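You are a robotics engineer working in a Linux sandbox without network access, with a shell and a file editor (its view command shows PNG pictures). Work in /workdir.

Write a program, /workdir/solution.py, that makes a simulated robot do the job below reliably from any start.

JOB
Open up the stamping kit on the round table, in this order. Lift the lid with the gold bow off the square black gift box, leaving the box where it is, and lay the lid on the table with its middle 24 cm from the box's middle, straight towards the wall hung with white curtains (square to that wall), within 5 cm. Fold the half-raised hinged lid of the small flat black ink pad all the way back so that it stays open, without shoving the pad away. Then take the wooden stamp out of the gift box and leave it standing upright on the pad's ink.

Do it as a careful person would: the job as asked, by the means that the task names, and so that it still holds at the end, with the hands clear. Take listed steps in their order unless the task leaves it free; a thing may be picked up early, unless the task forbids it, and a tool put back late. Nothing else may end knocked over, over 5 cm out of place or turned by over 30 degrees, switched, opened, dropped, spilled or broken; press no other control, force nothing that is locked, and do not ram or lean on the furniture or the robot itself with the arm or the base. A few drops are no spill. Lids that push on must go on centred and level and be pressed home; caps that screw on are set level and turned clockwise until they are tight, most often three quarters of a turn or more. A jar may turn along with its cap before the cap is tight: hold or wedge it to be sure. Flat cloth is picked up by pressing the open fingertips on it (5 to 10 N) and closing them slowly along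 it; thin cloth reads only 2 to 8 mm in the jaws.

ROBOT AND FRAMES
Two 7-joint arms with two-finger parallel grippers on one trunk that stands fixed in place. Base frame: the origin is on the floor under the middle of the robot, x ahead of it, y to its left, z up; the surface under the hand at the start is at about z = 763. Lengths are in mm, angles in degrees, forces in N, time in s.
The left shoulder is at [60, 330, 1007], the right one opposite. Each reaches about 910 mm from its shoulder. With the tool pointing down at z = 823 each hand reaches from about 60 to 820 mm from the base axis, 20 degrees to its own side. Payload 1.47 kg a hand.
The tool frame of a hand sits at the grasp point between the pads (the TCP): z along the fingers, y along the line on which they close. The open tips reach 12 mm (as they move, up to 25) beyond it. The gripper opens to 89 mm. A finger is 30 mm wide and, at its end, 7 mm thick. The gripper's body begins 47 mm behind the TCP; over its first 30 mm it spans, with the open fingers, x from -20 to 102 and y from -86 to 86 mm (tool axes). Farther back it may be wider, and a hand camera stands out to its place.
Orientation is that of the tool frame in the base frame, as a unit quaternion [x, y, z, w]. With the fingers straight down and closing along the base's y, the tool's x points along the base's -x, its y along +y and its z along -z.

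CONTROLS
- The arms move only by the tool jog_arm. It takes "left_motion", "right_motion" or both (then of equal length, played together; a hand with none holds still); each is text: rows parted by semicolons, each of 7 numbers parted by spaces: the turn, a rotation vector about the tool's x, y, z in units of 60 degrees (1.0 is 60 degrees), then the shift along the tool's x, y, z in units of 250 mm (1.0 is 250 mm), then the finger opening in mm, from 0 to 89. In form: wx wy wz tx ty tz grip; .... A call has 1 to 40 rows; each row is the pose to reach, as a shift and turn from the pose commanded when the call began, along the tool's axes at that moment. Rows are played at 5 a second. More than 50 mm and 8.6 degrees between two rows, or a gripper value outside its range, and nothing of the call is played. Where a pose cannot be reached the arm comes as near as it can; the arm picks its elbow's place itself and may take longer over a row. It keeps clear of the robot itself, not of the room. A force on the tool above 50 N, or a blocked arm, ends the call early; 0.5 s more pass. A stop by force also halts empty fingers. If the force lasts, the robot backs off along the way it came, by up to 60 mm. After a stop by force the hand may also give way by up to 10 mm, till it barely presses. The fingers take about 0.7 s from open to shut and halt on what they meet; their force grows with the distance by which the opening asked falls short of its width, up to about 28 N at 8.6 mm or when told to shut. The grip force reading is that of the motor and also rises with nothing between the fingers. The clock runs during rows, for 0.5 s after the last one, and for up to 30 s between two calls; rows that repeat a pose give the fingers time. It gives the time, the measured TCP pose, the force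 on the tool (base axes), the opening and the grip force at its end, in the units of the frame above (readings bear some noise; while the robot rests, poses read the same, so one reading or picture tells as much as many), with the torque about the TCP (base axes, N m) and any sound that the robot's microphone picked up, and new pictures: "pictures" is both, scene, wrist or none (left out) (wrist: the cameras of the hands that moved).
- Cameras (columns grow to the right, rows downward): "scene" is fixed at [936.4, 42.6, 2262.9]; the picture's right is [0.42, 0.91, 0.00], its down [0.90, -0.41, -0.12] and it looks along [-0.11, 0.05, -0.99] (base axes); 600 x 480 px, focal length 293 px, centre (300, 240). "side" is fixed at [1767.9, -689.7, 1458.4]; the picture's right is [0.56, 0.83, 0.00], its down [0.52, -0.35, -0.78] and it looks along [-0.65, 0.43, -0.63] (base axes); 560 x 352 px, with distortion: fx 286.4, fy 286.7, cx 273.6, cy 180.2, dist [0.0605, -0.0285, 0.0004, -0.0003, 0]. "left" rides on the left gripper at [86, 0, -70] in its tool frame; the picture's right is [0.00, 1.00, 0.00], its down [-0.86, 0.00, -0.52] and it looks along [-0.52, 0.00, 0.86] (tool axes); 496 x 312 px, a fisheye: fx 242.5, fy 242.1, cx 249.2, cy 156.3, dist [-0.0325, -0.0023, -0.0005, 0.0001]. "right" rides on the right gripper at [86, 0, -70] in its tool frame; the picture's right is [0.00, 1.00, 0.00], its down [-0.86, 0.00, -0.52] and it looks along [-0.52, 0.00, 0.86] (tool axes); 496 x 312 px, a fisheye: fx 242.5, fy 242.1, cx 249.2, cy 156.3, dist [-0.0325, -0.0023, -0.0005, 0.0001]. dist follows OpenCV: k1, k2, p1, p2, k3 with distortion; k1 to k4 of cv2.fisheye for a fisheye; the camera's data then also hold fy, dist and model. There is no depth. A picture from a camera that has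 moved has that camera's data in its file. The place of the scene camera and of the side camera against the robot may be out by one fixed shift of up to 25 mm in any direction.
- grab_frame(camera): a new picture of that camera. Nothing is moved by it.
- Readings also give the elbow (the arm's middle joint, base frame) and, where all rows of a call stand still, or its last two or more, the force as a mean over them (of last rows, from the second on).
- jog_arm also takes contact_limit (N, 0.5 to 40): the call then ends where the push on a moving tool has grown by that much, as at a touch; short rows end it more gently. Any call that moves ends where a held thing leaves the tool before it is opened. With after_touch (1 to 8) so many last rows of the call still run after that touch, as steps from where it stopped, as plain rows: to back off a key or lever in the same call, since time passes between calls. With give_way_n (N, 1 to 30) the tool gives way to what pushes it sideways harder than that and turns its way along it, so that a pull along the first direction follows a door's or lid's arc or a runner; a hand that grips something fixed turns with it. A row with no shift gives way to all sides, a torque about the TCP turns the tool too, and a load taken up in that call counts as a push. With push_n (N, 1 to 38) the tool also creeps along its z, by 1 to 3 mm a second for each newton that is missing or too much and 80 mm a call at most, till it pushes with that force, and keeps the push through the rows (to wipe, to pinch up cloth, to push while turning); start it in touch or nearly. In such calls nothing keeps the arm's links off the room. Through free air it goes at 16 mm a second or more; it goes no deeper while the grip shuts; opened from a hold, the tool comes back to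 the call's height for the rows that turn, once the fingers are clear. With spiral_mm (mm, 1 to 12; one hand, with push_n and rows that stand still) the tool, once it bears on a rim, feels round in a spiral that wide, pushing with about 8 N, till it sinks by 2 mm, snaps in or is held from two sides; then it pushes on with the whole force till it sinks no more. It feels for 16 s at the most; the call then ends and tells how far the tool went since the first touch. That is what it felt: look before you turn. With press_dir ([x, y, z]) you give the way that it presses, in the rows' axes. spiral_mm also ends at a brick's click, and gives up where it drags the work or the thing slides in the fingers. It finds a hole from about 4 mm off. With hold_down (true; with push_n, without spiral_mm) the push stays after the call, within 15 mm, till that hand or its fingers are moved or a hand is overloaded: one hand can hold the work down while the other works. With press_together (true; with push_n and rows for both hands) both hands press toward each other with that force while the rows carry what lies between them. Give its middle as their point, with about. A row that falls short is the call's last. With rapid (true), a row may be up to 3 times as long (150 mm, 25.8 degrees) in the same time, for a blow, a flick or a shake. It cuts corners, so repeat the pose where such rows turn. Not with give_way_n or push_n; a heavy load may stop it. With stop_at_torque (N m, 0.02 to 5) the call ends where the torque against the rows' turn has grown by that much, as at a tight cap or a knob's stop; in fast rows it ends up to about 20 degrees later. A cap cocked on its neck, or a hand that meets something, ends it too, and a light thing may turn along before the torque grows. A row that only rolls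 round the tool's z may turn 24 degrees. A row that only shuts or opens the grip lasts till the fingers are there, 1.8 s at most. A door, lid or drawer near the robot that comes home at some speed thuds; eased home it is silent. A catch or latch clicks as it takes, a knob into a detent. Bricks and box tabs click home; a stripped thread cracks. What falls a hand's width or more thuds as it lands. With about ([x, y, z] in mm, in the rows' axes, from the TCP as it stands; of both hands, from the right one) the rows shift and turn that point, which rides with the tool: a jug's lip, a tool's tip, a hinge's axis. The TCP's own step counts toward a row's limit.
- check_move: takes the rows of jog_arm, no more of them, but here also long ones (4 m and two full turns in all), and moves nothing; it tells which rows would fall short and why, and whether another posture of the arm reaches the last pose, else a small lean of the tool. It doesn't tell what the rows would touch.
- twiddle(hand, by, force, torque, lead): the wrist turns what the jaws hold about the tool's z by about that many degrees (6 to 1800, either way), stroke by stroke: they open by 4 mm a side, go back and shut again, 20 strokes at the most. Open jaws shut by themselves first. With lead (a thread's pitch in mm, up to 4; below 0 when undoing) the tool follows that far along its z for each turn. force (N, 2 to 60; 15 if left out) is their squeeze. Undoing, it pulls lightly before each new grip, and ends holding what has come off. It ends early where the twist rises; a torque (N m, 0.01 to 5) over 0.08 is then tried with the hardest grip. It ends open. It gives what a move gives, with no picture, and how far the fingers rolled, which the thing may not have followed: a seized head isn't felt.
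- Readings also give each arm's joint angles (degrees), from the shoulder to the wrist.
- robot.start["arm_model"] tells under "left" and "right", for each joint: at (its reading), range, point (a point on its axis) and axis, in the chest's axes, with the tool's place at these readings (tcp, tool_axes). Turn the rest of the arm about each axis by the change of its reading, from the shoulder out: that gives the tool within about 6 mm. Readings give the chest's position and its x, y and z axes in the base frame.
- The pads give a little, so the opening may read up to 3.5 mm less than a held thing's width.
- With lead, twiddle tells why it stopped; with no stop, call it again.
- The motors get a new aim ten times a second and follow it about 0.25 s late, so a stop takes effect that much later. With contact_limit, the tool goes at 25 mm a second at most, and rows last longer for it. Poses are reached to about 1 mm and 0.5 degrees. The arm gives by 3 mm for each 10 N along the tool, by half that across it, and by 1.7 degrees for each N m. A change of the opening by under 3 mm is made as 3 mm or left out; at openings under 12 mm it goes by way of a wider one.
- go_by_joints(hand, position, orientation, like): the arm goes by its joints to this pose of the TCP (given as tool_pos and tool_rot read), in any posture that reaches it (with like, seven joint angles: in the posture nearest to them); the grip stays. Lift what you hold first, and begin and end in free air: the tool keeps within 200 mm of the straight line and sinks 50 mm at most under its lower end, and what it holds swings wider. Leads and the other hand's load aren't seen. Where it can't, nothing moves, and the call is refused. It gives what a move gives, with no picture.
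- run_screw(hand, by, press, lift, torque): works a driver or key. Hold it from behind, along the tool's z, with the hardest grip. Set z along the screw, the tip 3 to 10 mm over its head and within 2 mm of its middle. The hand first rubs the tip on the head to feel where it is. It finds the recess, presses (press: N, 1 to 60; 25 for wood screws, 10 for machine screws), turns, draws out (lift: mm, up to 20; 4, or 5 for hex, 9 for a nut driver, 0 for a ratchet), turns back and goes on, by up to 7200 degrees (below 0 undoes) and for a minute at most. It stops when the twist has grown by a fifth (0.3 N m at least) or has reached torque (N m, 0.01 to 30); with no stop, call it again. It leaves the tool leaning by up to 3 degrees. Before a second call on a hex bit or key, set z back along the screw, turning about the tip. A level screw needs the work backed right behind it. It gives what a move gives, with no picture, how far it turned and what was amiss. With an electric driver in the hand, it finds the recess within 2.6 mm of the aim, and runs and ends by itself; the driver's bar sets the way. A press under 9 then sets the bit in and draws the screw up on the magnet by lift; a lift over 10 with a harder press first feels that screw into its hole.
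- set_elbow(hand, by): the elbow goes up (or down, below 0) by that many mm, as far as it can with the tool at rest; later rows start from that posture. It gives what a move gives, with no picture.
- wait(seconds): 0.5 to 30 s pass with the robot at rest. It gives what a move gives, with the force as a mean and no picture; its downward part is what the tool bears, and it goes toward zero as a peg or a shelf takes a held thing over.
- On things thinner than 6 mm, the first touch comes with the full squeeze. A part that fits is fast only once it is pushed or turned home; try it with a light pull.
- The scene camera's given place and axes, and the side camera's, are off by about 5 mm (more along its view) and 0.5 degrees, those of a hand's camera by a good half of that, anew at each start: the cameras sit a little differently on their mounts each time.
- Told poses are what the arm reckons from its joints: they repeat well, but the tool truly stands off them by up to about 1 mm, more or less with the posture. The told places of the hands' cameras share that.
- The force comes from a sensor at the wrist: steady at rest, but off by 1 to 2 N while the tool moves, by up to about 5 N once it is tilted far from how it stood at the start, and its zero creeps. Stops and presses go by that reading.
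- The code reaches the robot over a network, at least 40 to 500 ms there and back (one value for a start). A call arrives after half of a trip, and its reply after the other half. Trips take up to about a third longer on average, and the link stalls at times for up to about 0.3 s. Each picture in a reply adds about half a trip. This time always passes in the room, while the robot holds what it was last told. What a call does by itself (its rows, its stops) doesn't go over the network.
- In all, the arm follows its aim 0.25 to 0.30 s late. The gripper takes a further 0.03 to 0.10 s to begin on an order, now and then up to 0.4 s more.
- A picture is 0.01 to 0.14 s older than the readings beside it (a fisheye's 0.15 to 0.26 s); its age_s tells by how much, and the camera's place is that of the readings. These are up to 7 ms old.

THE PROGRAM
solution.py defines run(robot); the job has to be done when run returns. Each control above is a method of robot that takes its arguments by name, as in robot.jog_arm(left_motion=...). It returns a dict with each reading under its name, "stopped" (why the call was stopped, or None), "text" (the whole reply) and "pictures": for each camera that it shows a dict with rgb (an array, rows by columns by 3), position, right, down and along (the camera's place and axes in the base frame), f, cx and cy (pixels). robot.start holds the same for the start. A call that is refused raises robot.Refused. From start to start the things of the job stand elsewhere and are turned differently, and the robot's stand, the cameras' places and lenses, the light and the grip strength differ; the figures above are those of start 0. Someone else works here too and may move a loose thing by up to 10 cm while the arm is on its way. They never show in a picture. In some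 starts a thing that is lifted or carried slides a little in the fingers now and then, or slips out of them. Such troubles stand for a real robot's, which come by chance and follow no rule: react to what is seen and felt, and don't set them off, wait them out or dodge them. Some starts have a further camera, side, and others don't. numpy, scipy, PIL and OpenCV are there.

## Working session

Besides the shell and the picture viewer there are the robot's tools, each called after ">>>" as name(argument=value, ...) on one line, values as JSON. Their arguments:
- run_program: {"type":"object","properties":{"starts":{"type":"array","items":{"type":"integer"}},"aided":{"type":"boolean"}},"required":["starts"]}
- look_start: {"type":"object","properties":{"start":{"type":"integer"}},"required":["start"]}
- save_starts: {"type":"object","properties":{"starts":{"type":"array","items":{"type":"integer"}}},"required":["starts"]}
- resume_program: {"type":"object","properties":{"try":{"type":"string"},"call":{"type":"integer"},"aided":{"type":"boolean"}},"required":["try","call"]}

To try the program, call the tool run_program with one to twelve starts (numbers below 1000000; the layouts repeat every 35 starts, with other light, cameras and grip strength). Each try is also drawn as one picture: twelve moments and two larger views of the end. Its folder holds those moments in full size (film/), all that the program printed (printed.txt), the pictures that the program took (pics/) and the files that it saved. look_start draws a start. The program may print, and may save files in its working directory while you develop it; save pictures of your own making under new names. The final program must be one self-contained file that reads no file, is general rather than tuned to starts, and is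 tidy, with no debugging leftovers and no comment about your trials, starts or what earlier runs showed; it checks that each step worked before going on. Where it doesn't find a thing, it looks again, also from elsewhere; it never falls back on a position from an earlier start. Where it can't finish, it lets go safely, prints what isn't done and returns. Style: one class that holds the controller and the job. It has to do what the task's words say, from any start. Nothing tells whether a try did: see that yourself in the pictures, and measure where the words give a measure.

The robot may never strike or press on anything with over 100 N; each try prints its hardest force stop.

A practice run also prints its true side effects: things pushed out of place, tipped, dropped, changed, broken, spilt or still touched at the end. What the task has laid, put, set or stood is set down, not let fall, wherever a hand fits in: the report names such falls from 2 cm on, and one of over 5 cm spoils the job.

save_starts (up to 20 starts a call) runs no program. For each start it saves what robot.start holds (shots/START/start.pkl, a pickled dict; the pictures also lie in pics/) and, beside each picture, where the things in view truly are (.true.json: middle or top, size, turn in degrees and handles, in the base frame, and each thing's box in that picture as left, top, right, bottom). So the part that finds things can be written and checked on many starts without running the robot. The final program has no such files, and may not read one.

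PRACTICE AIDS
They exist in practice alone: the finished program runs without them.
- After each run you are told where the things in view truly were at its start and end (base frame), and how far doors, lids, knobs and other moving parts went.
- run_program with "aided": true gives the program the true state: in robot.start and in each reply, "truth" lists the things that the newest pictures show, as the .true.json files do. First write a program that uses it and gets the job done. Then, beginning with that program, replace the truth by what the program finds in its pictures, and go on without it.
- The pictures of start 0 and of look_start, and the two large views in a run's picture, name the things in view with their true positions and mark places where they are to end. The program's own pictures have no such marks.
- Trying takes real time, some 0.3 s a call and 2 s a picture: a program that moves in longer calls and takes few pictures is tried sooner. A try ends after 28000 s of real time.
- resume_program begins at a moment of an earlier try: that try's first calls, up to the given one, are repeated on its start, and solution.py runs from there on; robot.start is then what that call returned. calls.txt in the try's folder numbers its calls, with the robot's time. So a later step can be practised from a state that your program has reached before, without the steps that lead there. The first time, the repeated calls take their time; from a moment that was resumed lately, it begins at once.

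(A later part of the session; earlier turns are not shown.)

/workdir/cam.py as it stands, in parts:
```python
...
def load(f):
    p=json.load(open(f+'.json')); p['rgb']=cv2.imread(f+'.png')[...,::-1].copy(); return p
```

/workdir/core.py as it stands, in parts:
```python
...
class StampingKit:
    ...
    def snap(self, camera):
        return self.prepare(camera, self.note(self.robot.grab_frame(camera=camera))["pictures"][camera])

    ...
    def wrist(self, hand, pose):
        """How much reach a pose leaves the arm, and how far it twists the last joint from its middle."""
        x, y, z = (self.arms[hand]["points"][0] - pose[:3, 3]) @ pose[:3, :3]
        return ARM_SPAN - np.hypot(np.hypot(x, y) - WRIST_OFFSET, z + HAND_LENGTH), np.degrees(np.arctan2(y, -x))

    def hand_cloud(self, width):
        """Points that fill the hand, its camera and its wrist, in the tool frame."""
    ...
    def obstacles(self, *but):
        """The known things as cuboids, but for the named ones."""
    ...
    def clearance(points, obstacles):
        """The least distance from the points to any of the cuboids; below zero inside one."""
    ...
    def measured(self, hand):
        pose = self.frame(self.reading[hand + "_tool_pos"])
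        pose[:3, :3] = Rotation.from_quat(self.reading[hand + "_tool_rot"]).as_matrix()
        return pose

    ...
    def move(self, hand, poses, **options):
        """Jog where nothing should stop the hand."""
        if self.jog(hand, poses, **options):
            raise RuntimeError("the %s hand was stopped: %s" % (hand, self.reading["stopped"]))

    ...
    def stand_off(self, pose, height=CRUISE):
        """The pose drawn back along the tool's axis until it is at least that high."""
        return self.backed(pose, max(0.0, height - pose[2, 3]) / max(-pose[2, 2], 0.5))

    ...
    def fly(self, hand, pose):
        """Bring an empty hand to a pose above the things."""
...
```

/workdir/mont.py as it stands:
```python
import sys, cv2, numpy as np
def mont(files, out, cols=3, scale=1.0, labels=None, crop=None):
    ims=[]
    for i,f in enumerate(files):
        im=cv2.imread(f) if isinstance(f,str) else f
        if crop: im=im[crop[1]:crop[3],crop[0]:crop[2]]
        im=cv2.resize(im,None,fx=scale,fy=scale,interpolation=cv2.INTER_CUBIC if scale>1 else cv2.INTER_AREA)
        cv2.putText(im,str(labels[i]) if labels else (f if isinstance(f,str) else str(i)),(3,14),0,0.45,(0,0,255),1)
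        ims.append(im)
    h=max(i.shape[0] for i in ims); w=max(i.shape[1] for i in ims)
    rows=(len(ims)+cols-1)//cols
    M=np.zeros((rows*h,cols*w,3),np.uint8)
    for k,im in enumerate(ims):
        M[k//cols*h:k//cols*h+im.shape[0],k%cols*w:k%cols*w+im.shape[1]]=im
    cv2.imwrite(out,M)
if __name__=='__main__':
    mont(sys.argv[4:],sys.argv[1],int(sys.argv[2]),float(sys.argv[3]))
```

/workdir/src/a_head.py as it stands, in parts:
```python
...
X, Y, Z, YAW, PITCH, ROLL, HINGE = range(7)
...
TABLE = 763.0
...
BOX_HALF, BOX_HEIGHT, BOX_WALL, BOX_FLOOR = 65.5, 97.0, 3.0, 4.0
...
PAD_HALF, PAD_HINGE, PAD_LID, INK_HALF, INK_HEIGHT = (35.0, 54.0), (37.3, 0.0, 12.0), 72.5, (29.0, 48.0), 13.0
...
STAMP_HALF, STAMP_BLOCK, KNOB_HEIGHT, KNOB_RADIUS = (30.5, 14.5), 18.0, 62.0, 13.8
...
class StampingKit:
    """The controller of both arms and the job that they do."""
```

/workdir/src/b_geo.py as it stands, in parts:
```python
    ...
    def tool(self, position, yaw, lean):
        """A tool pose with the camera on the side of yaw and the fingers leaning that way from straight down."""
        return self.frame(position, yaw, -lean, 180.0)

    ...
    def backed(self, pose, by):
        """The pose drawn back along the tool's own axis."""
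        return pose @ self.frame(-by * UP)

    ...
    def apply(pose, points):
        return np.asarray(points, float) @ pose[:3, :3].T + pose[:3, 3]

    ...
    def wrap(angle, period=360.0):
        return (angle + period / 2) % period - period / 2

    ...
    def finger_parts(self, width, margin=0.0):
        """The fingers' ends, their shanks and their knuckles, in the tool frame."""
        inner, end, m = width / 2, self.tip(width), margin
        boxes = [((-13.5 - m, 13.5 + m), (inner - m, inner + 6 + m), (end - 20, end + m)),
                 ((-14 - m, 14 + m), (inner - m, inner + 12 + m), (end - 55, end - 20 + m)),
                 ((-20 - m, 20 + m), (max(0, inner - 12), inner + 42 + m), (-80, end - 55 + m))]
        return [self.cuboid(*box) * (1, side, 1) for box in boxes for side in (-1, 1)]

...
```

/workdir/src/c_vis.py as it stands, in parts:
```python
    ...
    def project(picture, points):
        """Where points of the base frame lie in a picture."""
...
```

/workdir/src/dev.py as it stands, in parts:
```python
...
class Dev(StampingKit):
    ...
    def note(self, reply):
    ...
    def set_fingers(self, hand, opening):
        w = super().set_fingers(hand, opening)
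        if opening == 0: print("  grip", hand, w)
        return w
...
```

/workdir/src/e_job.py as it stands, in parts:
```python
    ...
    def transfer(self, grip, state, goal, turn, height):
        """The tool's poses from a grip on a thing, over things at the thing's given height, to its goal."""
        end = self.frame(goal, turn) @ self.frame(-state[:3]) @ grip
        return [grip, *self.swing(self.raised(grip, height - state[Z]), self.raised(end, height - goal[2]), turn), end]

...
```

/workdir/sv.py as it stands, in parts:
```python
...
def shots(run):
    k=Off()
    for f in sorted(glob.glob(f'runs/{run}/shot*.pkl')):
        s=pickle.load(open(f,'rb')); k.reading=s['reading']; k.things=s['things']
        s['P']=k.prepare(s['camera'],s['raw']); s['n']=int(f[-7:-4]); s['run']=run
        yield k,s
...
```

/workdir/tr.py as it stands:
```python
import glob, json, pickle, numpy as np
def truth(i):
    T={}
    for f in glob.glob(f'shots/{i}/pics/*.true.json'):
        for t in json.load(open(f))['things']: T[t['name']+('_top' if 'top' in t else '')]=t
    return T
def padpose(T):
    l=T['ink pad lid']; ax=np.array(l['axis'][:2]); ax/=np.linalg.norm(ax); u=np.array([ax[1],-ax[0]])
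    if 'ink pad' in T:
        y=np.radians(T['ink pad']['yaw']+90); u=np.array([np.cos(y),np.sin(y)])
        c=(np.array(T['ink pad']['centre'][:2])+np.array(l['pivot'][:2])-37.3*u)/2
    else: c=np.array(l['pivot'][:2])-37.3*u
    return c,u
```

>>> run_program(starts=[1,2,4,5,6,7,8,9], aided=true)

```text
start 1: the program ran to its end; ended at 63 s after 33 calls; force stops 0; side effects: none; picture: runs/007_start1/film.png
truly, at the start (base frame, mm): box lid middle [570.0, 120.0, 860.0], turned -90.0 degrees; far round table top [1101.0, 118.0, 763.0], turned -90.0 degrees; ink pad lid middle [575.0, -106.0, 813.0], turned to 70.0 degrees (shut 0.0, open 178.0); ink pad top [609.0, -102.0, 776.0], turned 96.0 degrees; gift box middle [570.0, 120.0, 811.0], turned -90.0 degrees; ink pad middle [609.0, -102.0, 771.0], turned 96.0 degrees
truly, at the end (base frame, mm): box lid middle [810.0, 122.0, 789.0], turned 1.0 degrees; far round table top [1101.0, 118.0, 763.0], turned -90.0 degrees; ink pad lid middle [535.0, -110.0, 766.0], turned to 178.0 degrees (shut 0.0, open 178.0); rubber stamp middle [570.0, 120.0, 805.0], turned -44.0 degrees; ink pad top [609.0, -102.0, 776.0], turned 96.0 degrees; gift box middle [570.0, 120.0, 811.0], turned -89.0 degrees
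truly, parts that move: ink pad lid turns from 0 (shut) to 178 (open) degrees: 70 at the start, 70 to 178 on the way, 178 at the end
  stance ('left', 180, 35, 90) 0.0s
  [7s] #4 spot shut box True [569.8 119.3 862.    0.1   0.    0.    0. ] q0.87 truth [570.0, 120.0, 860.0] -90.0 0 
  grip left 17.9
    [28s] stopped: stopped in row 7 (left hand): the force on the tool changed by as much as was asked; the commanded pose now li [[800.2, 119.1, 823.1], [359.8, -429.1, 1046.7]] [17.7, 88.8]
  [37s] #5 spot lid True [809.4 121.4 791.   91.    0.    0.    0. ] q0.87 truth [810.0, 122.0, 789.0] 1.0 0 
  [37s] #5 spot box True [567.  120.9 763.   -4.2   0.    0.    0. ] q0.78 truth [570.0, 120.0, 811.0] -89.0 0 
lid True True
  stance ('right', 180, 0, 25) 0.1s
  [42s] #6 spot pad True [ 608.8 -102.   763.   186.9    0.     0.    70. ] q0.97 truth [609.0, -102.0, 771.0] 96.0 0 70.0
  [56s] #7 spot pad True [ 608.2 -103.   763.   186.2    0.     0.   178. ] q0.96 truth [609.0, -102.0, 771.0] 96.0 0 178.0
pad True
TROUBLE no hand can get there safely
end {'pad': array([ 608.2, -103. ,  763. ,  186.2,    0. ,    0. ,  178. ]), 'lid': array([809.4, 121.4, 791. ,  91. ,   0. ,   0. ,   0. ]), 'box': array([567. , 120.9, 763. ,  -4.2,   0. ,   0. ,   0. ]), 'stamp': array([567. , 120.9, 829. ,  -4.2,   0. ,   0. ,   0. ])} cpu 5

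start 2: the program ran to its end; ended at 74 s after 33 calls; force stops 0; side effects: none; picture: runs/007_start2/film.png
truly, at the start (base frame, mm): box lid middle [570.0, 170.0, 860.0], turned -90.0 degrees; far round table top [1101.0, 168.0, 763.0], turned -90.0 degrees; ink pad lid middle [651.0, -347.0, 813.0], turned to 70.0 degrees (shut 0.0, open 178.0); ink pad top [626.0, -324.0, 776.0], turned -133.0 degrees; ink pad middle [626.0, -324.0, 771.0], turned -133.0 degrees; gift box middle [570.0, 170.0, 811.0], turned -90.0 degrees
truly, at the end (base frame, mm): box lid middle [809.0, 167.0, 789.0], turned 0.0 degrees; far round table top [1101.0, 168.0, 763.0], turned -90.0 degrees; ink pad lid middle [681.0, -375.0, 766.0], turned to 178.0 degrees (shut 0.0, open 178.0); rubber stamp middle [570.0, 170.0, 805.0], turned -45.0 degrees; ink pad top [626.0, -324.0, 776.0], turned -133.0 degrees; ink pad middle [626.0, -324.0, 771.0], turned -133.0 degrees; gift box middle [570.0, 170.0, 811.0], turned -90.0 degrees
truly, parts that move: ink pad lid turns from 0 (shut) to 178 (open) degrees: 70 at the start, 70 to 178 on the way, 178 at the end
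  stance ('left', 0, 30, 90) 0.0s
  [8s] #4 spot shut box True [570.6 168.3 862.  180.1   0.    0.    0. ] q0.90 truth [570.0, 170.0, 860.0] -90.0 0 
  grip left 17.9
    [34s] stopped: stopped in row 9 (left hand): the force on the tool changed by as much as was asked; the commanded pose now li [[803.4, 166.1, 823.9], [359.7, -428.9, 1047.0]] [17.9, 88.8]
  [43s] #5 spot lid True [810.5 168.1 791.  -89.5   0.    0.    0. ] q0.88 truth [809.0, 167.0, 789.0] 0.0 0 
  [43s] #5 spot box True [570.3 172.4 763.   -1.4   0.    0.    0. ] q0.81 truth [570.0, 170.0, 811.0] -90.0 0 
lid True True
  stance ('right', 30, 0, -25) 0.1s
  [50s] #6 spot pad True [ 625.  -322.4  763.   317.     0.     0.    70. ] q0.96 truth [626.0, -324.0, 771.0] -133.0 0 70.0
  [67s] #7 spot pad True [ 624.4 -322.   763.   317.     0.     0.   178. ] q0.96 truth [626.0, -324.0, 771.0] -133.0 0 178.0
pad True
TROUBLE no hand can get there safely
end {'pad': array([ 624.4, -322. ,  763. ,  317. ,    0. ,    0. ,  178. ]), 'lid': array([810.5, 168.1, 791. , -89.5,   0. ,   0. ,   0. ]), 'box': array([570.3, 172.4, 763. ,  -1.4,   0. ,   0. ,   0. ]), 'stamp': array([570.3, 172.4, 829. ,  -1.4,   0. ,   0. ,   0. ])} cpu 4

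start 4: the program ran to its end; ended at 55 s after 33 calls; force stops 0; side effects: none; picture: runs/007_start4/film.png
truly, at the start (base frame, mm): box lid middle [570.0, 120.0, 860.0], turned -90.0 degrees; far round table top [1101.0, 118.0, 763.0], turned -90.0 degrees; ink pad lid middle [621.0, -280.0, 813.0], turned to 70.0 degrees (shut 0.0, open 178.0); ink pad top [655.0, -284.0, 776.0], turned 84.0 degrees; gift box middle [570.0, 120.0, 811.0], turned -90.0 degrees; ink pad middle [655.0, -284.0, 771.0], turned 84.0 degrees
truly, at the end (base frame, mm): box lid middle [811.0, 120.0, 789.0], turned 1.0 degrees; far round table top [1101.0, 118.0, 763.0], turned -90.0 degrees; ink pad lid middle [580.0, -276.0, 766.0], turned to 178.0 degrees (shut 0.0, open 178.0); rubber stamp middle [570.0, 120.0, 805.0], turned -45.0 degrees; ink pad top [655.0, -284.0, 776.0], turned 84.0 degrees; ink pad middle [655.0, -284.0, 771.0], turned 84.0 degrees; gift box middle [570.0, 120.0, 811.0], turned -90.0 degrees
truly, parts that move: ink pad lid turns from 0 (shut) to 178 (open) degrees: 70 at the start, 70 to 178 on the way, 178 at the end
  stance ('left', 0, 30, 90) 0.0s
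  [6s] #4 spot shut box True [570.3 120.3 862.  180.2   0.    0.    0. ] q0.91 truth [570.0, 120.0, 860.0] -90.0 0 
  grip left 18.0
    [27s] stopped: stopped in row 7 (left hand): the force on the tool changed by as much as was asked; the commanded pose now li [[802.4, 118.3, 823.8], [359.8, -429.4, 1046.9]] [18.0, 88.8]
  [34s] #5 spot lid True [810.8 120.3 791.  -89.3   0.    0.    0. ] q0.88 truth [811.0, 120.0, 789.0] 1.0 0 
  [34s] #5 spot box True [569.9 121.8 763.  179.2   0.    0.    0. ] q0.83 truth [570.0, 120.0, 811.0] -90.0 0 
lid True True
  stance ('right', 180, 0, 25) 0.1s
  [38s] #6 spot pad True [ 654.1 -283.7  763.   174.     0.     0.    70. ] q0.95 truth [655.0, -284.0, 771.0] 84.0 0 70.0
  [52s] #7 spot pad True [ 652.8 -282.8  763.   174.6    0.     0.   178. ] q0.96 truth [655.0, -284.0, 771.0] 84.0 0 178.0
pad True
TROUBLE no hand can get there safely
end {'pad': array([ 652.8, -282.8,  763. ,  174.6,    0. ,    0. ,  178. ]), 'lid': array([810.8, 120.3, 791. , -89.3,   0. ,   0. ,   0. ]), 'box': array([569.9, 121.8, 763. , 179.2,   0. ,   0. ,   0. ]), 'stamp': array([569.9, 121.8, 829. , 179.2,   0. ,   0. ,   0. ])} cpu 4

start 5: the program ran to its end; ended at 63 s after 34 calls; force stops 0; side effects: none; picture: runs/007_start5/film.png
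truly, at the start (base frame, mm): box lid middle [520.0, 120.0, 860.0], turned -90.0 degrees; far round table top [1051.0, 118.0, 763.0], turned -90.0 degrees; ink pad lid middle [666.0, -93.0, 813.0], turned to 70.0 degrees (shut 0.0, open 178.0); ink pad top [680.0, -124.0, 776.0], turned 23.0 degrees; gift box middle [520.0, 120.0, 811.0], turned -90.0 degrees; ink pad middle [680.0, -124.0, 771.0], turned 23.0 degrees
truly, at the end (base frame, mm): box lid middle [758.0, 118.0, 789.0], turned 0.0 degrees; far round table top [1051.0, 118.0, 763.0], turned -90.0 degrees; ink pad lid middle [650.0, -55.0, 766.0], turned to 178.0 degrees (shut 0.0, open 178.0); rubber stamp middle [520.0, 120.0, 805.0], turned -45.0 degrees; ink pad top [679.0, -124.0, 776.0], turned 23.0 degrees; gift box middle [520.0, 120.0, 811.0], turned -90.0 degrees
truly, parts that move: ink pad lid turns from 0 (shut) to 178 (open) degrees: 70 at the start, 70 to 178 on the way, 178 at the end; pointed stand chandelier turns from -35 (shut) to 35 (open) degrees: 0 at the start, 0 to 0 on the way, 0 at the end
  stance ('left', 180, 20, 90) 0.0s
  [7s] #4 spot shut box True [520.  118.5 862.    0.    0.    0.    0. ] q0.93 truth [520.0, 120.0, 860.0] -90.0 0 
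  grip left 18.0
    [26s] stopped: stopped in row 6 (left hand): the force on the tool changed by as much as was asked; the commanded pose now li [[756.3, 117.9, 833.7], [359.9, -429.0, 1047.0]] [18.0, 88.8]
  [34s] #5 spot lid True [759.  118.  791.   90.4   0.    0.    0. ] q0.90 truth [758.0, 118.0, 789.0] 0.0 0 
  [34s] #5 spot box True [521.8 121.9 763.   -0.5   0.    0.    0. ] q0.80 truth [520.0, 120.0, 811.0] -90.0 0 
lid True True
  stance ('right', 270, 0, 25) 0.1s
  [40s] #6 spot pad True [ 678.2 -124.2  763.   113.2    0.     0.    70. ] q0.91 truth [680.0, -124.0, 771.0] 23.0 0 70.0
  [55s] #7 spot pad True [ 678.8 -123.8  763.   112.9    0.     0.   178. ] q0.97 truth [679.0, -124.0, 771.0] 23.0 0 178.0
pad True
  stance ('right', 45, 0, 180) 1.2s
  [58s] #8 spot stamp True [519.  119.3 829.  134.5   0.    0.    0. ] q0.84 truth [520.0, 120.0, 805.0] -45.0 0 
TROUBLE no hand can get there safely
end {'pad': array([ 678.8, -123.8,  763. ,  112.9,    0. ,    0. ,  178. ]), 'lid': array([759. , 118. , 791. ,  90.4,   0. ,   0. ,   0. ]), 'box': array([521.8, 121.9, 763. ,  -0.5,   0. ,   0. ,   0. ]), 'stamp': array([519. , 119.3, 829. , 134.5,   0. ,   0. ,   0. ])} cpu 5

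start 6: the program ran to its end; ended at 62 s after 35 calls; force stops 0; side effects: none; picture: runs/007_start6/film.png
truly, at the start (base frame, mm): box lid middle [520.0, 120.0, 860.0], turned -90.0 degrees; far round table top [1051.0, 118.0, 763.0], turned -90.0 degrees; ink pad lid middle [638.0, -274.0, 813.0], turned to 70.0 degrees (shut 0.0, open 178.0); ink pad top [612.0, -295.0, 776.0], turned -52.0 degrees; gift box middle [520.0, 120.0, 811.0], turned -90.0 degrees; ink pad middle [612.0, -295.0, 771.0], turned -52.0 degrees
truly, at the end (base frame, mm): box lid middle [761.0, 120.0, 789.0], turned 1.0 degrees; far round table top [1051.0, 118.0, 763.0], turned -90.0 degrees; ink pad lid middle [671.0, -249.0, 766.0], turned to 178.0 degrees (shut 0.0, open 178.0); rubber stamp middle [520.0, 120.0, 805.0], turned -45.0 degrees; ink pad top [612.0, -295.0, 776.0], turned -52.0 degrees; ink pad middle [612.0, -295.0, 771.0], turned -52.0 degrees; gift box middle [520.0, 120.0, 811.0], turned -90.0 degrees
truly, parts that move: ink pad lid turns from 0 (shut) to 178 (open) degrees: 70 at the start, 70 to 178 on the way, 178 at the end; pointed stand chandelier turns from -35 (shut) to 35 (open) degrees: 0 at the start, 0 to 0 on the way, 0 at the end
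  stance ('left', 180, 20, 90) 0.0s
  [6s] #4 spot shut box True [520.2 120.3 862.   -0.1   0.    0.    0. ] q0.92 truth [520.0, 120.0, 860.0] -90.0 0 
  grip left 18.0
    [27s] stopped: stopped in row 9 (left hand): the force on the tool changed by as much as was asked; the commanded pose now li [[755.3, 119.5, 823.2], [360.3, -429.0, 1047.0]] [18.0, 88.7]
  [34s] #5 spot lid True [761.2 120.3 791.   91.1   0.    0.    0. ] q0.90 truth [761.0, 120.0, 789.0] 1.0 0 
  [34s] #5 spot box True [521.5 122.  763.   -0.6   0.    0.    0. ] q0.79 truth [520.0, 120.0, 811.0] -90.0 0 
lid True True
  stance ('right', 330, 0, 25) 0.1s
  [39s] #6 spot pad True [ 612.6 -294.7  763.    37.4    0.     0.    70. ] q0.93 truth [612.0, -295.0, 771.0] -52.0 0 70.0
  [54s] #7 spot pad True [ 611.5 -294.5  763.    37.3    0.     0.   178. ] q0.97 truth [612.0, -295.0, 771.0] -52.0 0 178.0
pad True
  stance ('right', 45, 0, 180) 1.1s
  [56s] #8 spot stamp True [519.4 120.4 829.  -45.6   0.    0.    0. ] q0.77 truth [520.0, 120.0, 805.0] -45.0 0 
TROUBLE no hand can get there safely
end {'pad': array([ 611.5, -294.5,  763. ,   37.3,    0. ,    0. ,  178. ]), 'lid': array([761.2, 120.3, 791. ,  91.1,   0. ,   0. ,   0. ]), 'box': array([521.5, 122. , 763. ,  -0.6,   0. ,   0. ,   0. ]), 'stamp': array([519.4, 120.4, 829. , -45.6,   0. ,   0. ,   0. ])} cpu 5

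start 7: the program ran to its end; ended at 71 s after 35 calls; force stops 0; side effects: none; picture: runs/007_start7/film.png
truly, at the start (base frame, mm): box lid middle [570.0, 70.0, 860.0], turned -90.0 degrees; far round table top [1101.0, 68.0, 763.0], turned -90.0 degrees; ink pad lid middle [585.0, -136.0, 813.0], turned to 70.0 degrees (shut 0.0, open 178.0); ink pad top [612.0, -114.0, 776.0], turned 130.0 degrees; gift box middle [570.0, 70.0, 811.0], turned -90.0 degrees; ink pad middle [612.0, -114.0, 771.0], turned 130.0 degrees
truly, at the end (base frame, mm): box lid middle [810.0, 68.0, 789.0], turned 2.0 degrees; far round table top [1101.0, 68.0, 763.0], turned -90.0 degrees; ink pad lid middle [554.0, -162.0, 766.0], turned to 178.0 degrees (shut 0.0, open 178.0); rubber stamp middle [570.0, 70.0, 805.0], turned -44.0 degrees; ink pad top [611.0, -114.0, 776.0], turned 130.0 degrees
truly, parts that move: ink pad lid turns from 0 (shut) to 178 (open) degrees: 70 at the start, 70 to 178 on the way, 178 at the end
  stance ('left', 180, 40, 90) 0.0s
  [6s] #4 spot shut box True [570.3  68.3 862.   -0.2   0.    0.    0. ] q0.86 truth [570.0, 70.0, 860.0] -90.0 0 
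  grip left 17.5
    [29s] stopped: stopped in row 7 (left hand): the force on the tool changed by as much as was asked; the commanded pose now li [[800.1, 66.8, 822.5], [360.1, -429.3, 1046.9]] [18.0, 88.8]
  [39s] #5 spot lid True [811.3  69.5 791.   92.    0.    0.    0. ] q0.89 truth [810.0, 68.0, 789.0] 2.0 0 
  [39s] #5 spot box False [570.3  68.3 763.   -0.2   0.    0.    0. ] q0.69 truth [570.0, 70.0, 811.0] -89.0 0 
lid True False
  stance ('right', 150, 0, 25) 0.1s
  [45s] #6 spot pad True [ 610.7 -114.7  763.   220.1    0.     0.    70. ] q0.95 truth [612.0, -114.0, 771.0] 130.0 0 70.0
  [60s] #7 spot pad True [ 609.8 -114.9  763.   220.     0.     0.   178. ] q0.96 truth [611.0, -114.0, 771.0] 130.0 0 178.0
pad True
  stance ('right', 45, 0, 0) 1.7s
  [64s] #8 spot stamp True [568.9  69.2 829.  134.8   0.    0.    0. ] q0.83 truth [570.0, 70.0, 805.0] -44.0 0 
TROUBLE no hand can get there safely
end {'pad': array([ 609.8, -114.9,  763. ,  220. ,    0. ,    0. ,  178. ]), 'lid': array([811.3,  69.5, 791. ,  92. ,   0. ,   0. ,   0. ]), 'box': array([570.3,  68.3, 763. ,  -0.2,   0. ,   0. ,   0. ]), 'stamp': array([568.9,  69.2, 829. , 134.8,   0. ,   0. ,   0. ])} cpu 7

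start 8: the program ran to its end; ended at 74 s after 35 calls; force stops 0; side effects: ink pad lid was not taken as far as it goes; picture: runs/007_start8/film.png
truly, at the start (base frame, mm): box lid middle [520.0, 120.0, 860.0], turned -90.0 degrees; far round table top [1051.0, 118.0, 763.0], turned -90.0 degrees; ink pad lid middle [646.0, 3.0, 813.0], turned to 70.0 degrees (shut 0.0, open 178.0); ink pad top [658.0, -29.0, 776.0], turned 20.0 degrees; gift box middle [520.0, 120.0, 811.0], turned -90.0 degrees; ink pad middle [658.0, -29.0, 771.0], turned 20.0 degrees
truly, at the end (base frame, mm): box lid middle [760.0, 120.0, 789.0], turned 1.0 degrees; far round table top [1051.0, 118.0, 763.0], turned -90.0 degrees; ink pad lid middle [632.0, 39.0, 785.0], turned to 149.7 degrees (shut 0.0, open 178.0); rubber stamp middle [520.0, 120.0, 805.0], turned -45.0 degrees; ink pad top [659.0, -30.0, 776.0], turned 21.0 degrees; gift box middle [520.0, 120.0, 811.0], turned -90.0 degrees
truly, parts that move: ink pad lid turns from 0 (shut) to 178 (open) degrees: 70 at the start, 70 to 149.7 on the way, 149.7 at the end; pointed stand chandelier turns from -35 (shut) to 35 (open) degrees: 0 at the start, 0 to 0 on the way, 0 at the end
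  stance ('left', 180, 20, 90) 0.0s
  [7s] #4 spot shut box True [520.  119.9 862.    0.2   0.    0.    0. ] q0.91 truth [520.0, 120.0, 860.0] -90.0 0 
  grip left 18.0
    [31s] stopped: stopped in row 8 (left hand): the force on the tool changed by as much as was asked; the commanded pose now li [[755.3, 119.0, 822.5], [360.4, -428.9, 1046.8]] [18.0, 88.8]
  [40s] #5 spot lid True [759.8 120.2 791.   90.8   0.    0.    0. ] q0.89 truth [760.0, 120.0, 789.0] 1.0 0 
  [40s] #5 spot box True [520.  122.2 763.   -0.5   0.    0.    0. ] q0.79 truth [520.0, 120.0, 811.0] -90.0 0 
lid True True
  stance ('right', 270, 10, -25) 0.1s
  [46s] #6 spot pad True [657.9 -27.6 763.  109.8   0.    0.   70. ] q0.92 truth [658.0, -29.0, 771.0] 20.0 0 70.0
  [62s] #7 spot pad True [658. -30. 763. 111.   0.   0. 178.] q0.91 truth [659.0, -30.0, 771.0] 21.0 0 149.7
pad True
  stance ('right', 45, 0, 180) 1.8s
  [66s] #8 spot stamp True [518.4 118.9 829.  -45.7   0.    0.    0. ] q0.76 truth [520.0, 120.0, 805.0] -45.0 0 
TROUBLE no hand can get there safely
end {'pad': array([658., -30., 763., 111.,   0.,   0., 178.]), 'lid': array([759.8, 120.2, 791. ,  90.8,   0. ,   0. ,   0. ]), 'box': array([520. , 122.2, 763. ,  -0.5,   0. ,   0. ,   0. ]), 'stamp': array([518.4, 118.9, 829. , -45.7,   0. ,   0. ,   0. ])} cpu 7

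start 9: the program ran to its end; ended at 60 s after 33 calls; force stops 0; side effects: none; picture: runs/007_start9/film.png
truly, at the start (base frame, mm): box lid middle [520.0, 170.0, 860.0], turned -90.0 degrees; far round table top [1051.0, 168.0, 763.0], turned -90.0 degrees; ink pad lid middle [563.0, -278.0, 813.0], turned to 70.0 degrees (shut 0.0, open 178.0); ink pad top [563.0, -244.0, 776.0], turned -179.0 degrees; gift box middle [520.0, 170.0, 811.0], turned -90.0 degrees; ink pad middle [563.0, -244.0, 771.0], turned -179.0 degrees
truly, at the end (base frame, mm): box lid middle [761.0, 171.0, 789.0], turned 1.0 degrees; far round table top [1051.0, 168.0, 763.0], turned -90.0 degrees; ink pad lid middle [563.0, -319.0, 766.0], turned to 178.0 degrees (shut 0.0, open 178.0); rubber stamp middle [520.0, 170.0, 805.0], turned -45.0 degrees; ink pad top [563.0, -244.0, 776.0], turned -179.0 degrees; ink pad middle [563.0, -244.0, 771.0], turned -179.0 degrees; gift box middle [520.0, 170.0, 811.0], turned -90.0 degrees
truly, parts that move: ink pad lid turns from 0 (shut) to 178 (open) degrees: 70 at the start, 70 to 178 on the way, 178 at the end; pointed stand chandelier turns from -35 (shut) to 35 (open) degrees: 0 at the start, 0 to 0 on the way, 0 at the end
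  stance ('left', 0, 15, 90) 0.0s
  [7s] #4 spot shut box True [520.1 171.7 862.  180.3   0.    0.    0. ] q0.93 truth [520.0, 170.0, 860.0] -90.0 0 
  grip left 18.0
    [28s] stopped: stopped in row 7 (left hand): the force on the tool changed by as much as was asked; the commanded pose now li [[757.2, 171.2, 822.5], [359.6, -429.5, 1046.1]] [18.0, 88.9]
  [36s] #5 spot lid True [760.3 172.7 791.  -89.    0.    0.    0. ] q0.91 truth [761.0, 171.0, 789.0] 1.0 0 
  [36s] #5 spot box True [520.1 172.6 763.   -0.3   0.    0.    0. ] q0.81 truth [520.0, 170.0, 811.0] -90.0 0 
lid True True
  stance ('right', 90, 0, 25) 0.1s
  [40s] #6 spot pad True [ 563.1 -243.2  763.   270.1    0.     0.    70. ] q0.85 truth [563.0, -244.0, 771.0] -179.0 0 70.0
  [55s] #7 spot pad True [ 562.2 -244.4  763.   271.3    0.     0.   178. ] q0.96 truth [563.0, -244.0, 771.0] -179.0 0 178.0
pad True
TROUBLE no hand can get there safely
end {'pad': array([ 562.2, -244.4,  763. ,  271.3,    0. ,    0. ,  178. ]), 'lid': array([760.3, 172.7, 791. , -89. ,   0. ,   0. ,   0. ]), 'box': array([520.1, 172.6, 763. ,  -0.3,   0. ,   0. ,   0. ]), 'stamp': array([520.1, 172.6, 829. ,  -0.3,   0. ,   0. ,   0. ])} cpu 4
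```

```bash
cd /workdir; cat > t2.py <<'EOF'
from sv import *
from tr import *
class R: pass
def kit(i):
    r=R(); r.start=pickle.load(open(f'shots/{i}/start.pkl','rb')); k=StampingKit(r); T=truth(i); c,u=padpose(T); b=T['box lid']['centre'][:2]
    k.things={'box':np.array([*b,763,0,0,0,0.]),'lid':np.array([b[0]+240,b[1],791,90,0,0,0.]),'pad':np.array([*c,763,np.degrees(np.arctan2(u[1],u[0])),0,0,178.]),'stamp':np.array([*b,829,-45,0,0,0.])}
    return k
if __name__=='__main__':
  self=kit(5)
  def plan(yaw, lean, flip):
    stamp, pad = self.things["stamp"], self.things["pad"]
    grip = self.backed(self.tool(stamp[:3], stamp[YAW] + yaw, lean), 5 + lean / 5)
    turn = self.wrap(pad[YAW] + 90 - stamp[YAW] + flip)
    goal = np.r_[pad[:2], TABLE + INK_HEIGHT + KNOB_HEIGHT]
    return self.transfer(grip, stamp, goal, turn, TABLE + BOX_HEIGHT + KNOB_HEIGHT + 14)
  ob=self.obstacles('stamp','pad')
  for lean in (0,10,20):
   for yaw in (45,90,135):
    for flip in (0,180):
      P=plan(yaw,lean,flip); cl=self.hand_cloud(46.)
      print(lean,yaw,flip,np.array([self.wrist('right',p) for p in [self.stand_off(P[0]),P[0],P[1],P[-2],P[-1]]]).T.round().tolist(),[round(self.clearance(self.apply(p,cl),ob)) for p in [self.backed(P[0],40),*P]])
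EOF
python3 t2.py
```

```text
0 45 0 [[41.0, 76.0, 52.0, 43.0, 65.0], [44.0, 44.0, 44.0, 130.0, 130.0]] [30, 6, 67, 58, 71, 124, 181, 143]
0 45 180 [[41.0, 76.0, 52.0, 43.0, 65.0], [44.0, 44.0, 44.0, -50.0, -50.0]] [30, 6, 67, 59, 64, 113, 174, 119]
0 90 0 [[41.0, 76.0, 52.0, 43.0, 65.0], [-1.0, -1.0, -1.0, 85.0, 85.0]] [30, 6, 66, 59, 63, 121, 197, 154]
0 90 180 [[41.0, 76.0, 52.0, 43.0, 65.0], [-1.0, -1.0, -1.0, -95.0, -95.0]] [30, 6, 66, 58, 69, 124, 162, 104]
0 135 0 [[41.0, 76.0, 52.0, 43.0, 65.0], [-46.0, -46.0, -46.0, 40.0, 40.0]] [30, 6, 67, 58, 64, 114, 183, 136]
0 135 180 [[41.0, 76.0, 52.0, 43.0, 65.0], [-46.0, -46.0, -46.0, -140.0, -140.0]] [30, 6, 67, 58, 71, 121, 165, 109]
10 45 0 [[89.0, 107.0, 84.0, 13.0, 34.0], [47.0, 47.0, 46.0, 131.0, 132.0]] [29, 4, 67, 59, 73, 127, 176, 138]
10 45 180 [[89.0, 107.0, 84.0, 72.0, 93.0], [47.0, 47.0, 46.0, -51.0, -52.0]] [29, 4, 67, 61, 67, 115, 181, 130]
10 90 0 [[110.0, 120.0, 98.0, 46.0, 67.0], [-1.0, -1.0, -1.0, 87.0, 88.0]] [25, 4, 67, 61, 64, 124, 199, 149]
10 90 180 [[110.0, 120.0, 98.0, 38.0, 60.0], [-1.0, -1.0, -1.0, -96.0, -97.0]] [25, 4, 67, 58, 71, 124, 184, 121]
10 135 0 [[88.0, 106.0, 84.0, 78.0, 99.0], [-48.0, -48.0, -47.0, 42.0, 43.0]] [29, 4, 67, 58, 67, 114, 181, 133]
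10 135 180 [[88.0, 106.0, 84.0, 7.0, 29.0], [-48.0, -48.0, -47.0, -140.0, -141.0]] [29, 4, 67, 58, 73, 121, 182, 121]
20 45 0 [[135.0, 136.0, 116.0, -18.0, 3.0], [50.0, 50.0, 48.0, 130.0, 132.0]] [28, 0, 67, 59, 76, 130, 170, 127]
20 45 180 [[135.0, 136.0, 116.0, 100.0, 119.0], [50.0, 50.0, 48.0, -53.0, -56.0]] [28, 0, 67, 61, 69, 117, 182, 142]
20 90 0 [[180.0, 162.0, 143.0, 48.0, 68.0], [-1.0, -1.0, -1.0, 88.0, 91.0]] [19, 0, 68, 61, 65, 127, 198, 143]
20 90 180 [[180.0, 162.0, 143.0, 33.0, 53.0], [-1.0, -1.0, -1.0, -96.0, -99.0]] [19, 0, 68, 58, 75, 125, 196, 141]
20 135 0 [[132.0, 135.0, 114.0, 111.0, 130.0], [-52.0, -52.0, -49.0, 44.0, 46.0]] [28, 0, 67, 58, 68, 115, 175, 125]
20 135 180 [[132.0, 135.0, 114.0, -28.0, -7.0], [-52.0, -52.0, -49.0, -139.0, -141.0]] [28, 0, 67, 58, 77, 122, 183, 136]
```

```bash
cd /workdir; cat core.py src/dev.py > solution.py; cat >> solution.py <<'EOF'
def run(robot):
    d = Dev(robot); d.note(robot.start)
    d.snap("right")
    d.fly("left", d.tool((420, 40, 1060), 90, 0))
    p = d.tool((420, -90, 1010), 90, 100)
    d.note(robot.go_by_joints(hand="right", position=p[:3,3].tolist(), orientation=Rotation.from_matrix(p[:3,:3]).as_quat().tolist()))
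    for w in (89, 46, 28, 0):
        d.set_fingers("left", w); robot.wait(seconds=0.5); d.snap("right")
    d.set_fingers("left", 46)
    d.move("left", [d.tool((420, 40, 1060), 0, 0)]); robot.wait(seconds=0.5); d.snap("right")
EOF
```

```text
(no output)
```

>>> run_program(starts=[0], aided=true)

```text
start 0: the program ran to its end; ended at 35 s after 19 calls; force stops 0; side effects: ink pad lid was not taken as far as it goes; picture: runs/008_start0/film.png
truly, at the start (base frame, mm): box lid middle [520.0, 120.0, 860.0], turned -90.0 degrees; far round table top [1051.0, 118.0, 763.0], turned -90.0 degrees; ink pad lid middle [406.0, -28.0, 813.0], turned to 70.0 degrees (shut 0.0, open 178.0); ink pad top [372.0, -33.0, 776.0], turned -80.0 degrees; gift box middle [520.0, 120.0, 811.0], turned -90.0 degrees; ink pad middle [372.0, -33.0, 771.0], turned -80.0 degrees; goblet middle [989.0, -272.0, 837.0], turned -90.0 degrees
truly, at the end (base frame, mm): box lid middle [520.0, 120.0, 860.0], turned -90.0 degrees; far round table top [1051.0, 118.0, 763.0], turned -90.0 degrees; ink pad lid middle [406.0, -28.0, 813.0], turned to 70.0 degrees (shut 0.0, open 178.0); ink pad top [372.0, -33.0, 776.0], turned -80.0 degrees; ink pad middle [372.0, -33.0, 771.0], turned -80.0 degrees; gift box middle [520.0, 120.0, 811.0], turned -90.0 degrees
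truly, parts that move: ink pad lid turns from 0 (shut) to 178 (open) degrees: 70 at the start, 70 to 70 on the way, 70 at the end
  grip left 0.0
```

```bash
cd /workdir; cat > t3.py <<'EOF'
from sv import *
ims=[]
for k,s in shots('008_start0'):
    if s['n']>1:
        pose=k.measured('left'); w=s['reading']['left_width']; S=4
        a,b=np.meshgrid(np.arange(-110,110,1/S*1.5),np.arange(-150,35,1/S*1.5))
        pts=np.stack([0*a,a,b],-1) if s['n']<6 else np.stack([a+30,0*a,b],-1)
        px=np.float32(k.project(s['P'],k.apply(pose,pts)))
        im=cv2.remap(s['raw']['rgb'][...,::-1],px,None,cv2.INTER_CUBIC); im=np.uint8(255*(im/255.)**0.6)
        for part in k.finger_parts(w):
            P=k.apply(pose,part); e=np.linalg.inv(pose)@np.r_[s['P']['position'],1]; ax=0 if s['n']<6 else 1
            q=e[:3]+(part-e[:3])*(e[ax]/(e[ax]-part[:,ax]))[:,None]
            uv=np.stack([(q[:,1-ax]-(30 if ax else 0)+110)*S/1.5,(q[:,2]+150)*S/1.5],1)
            cv2.polylines(im,[cv2.convexHull(np.int32(uv))],True,(0,255,0),1)
        ims.append(im)
mont(ims,'v/a.png',3,0.9)
EOF
python3 t3.py
```

```text
(no output)
```

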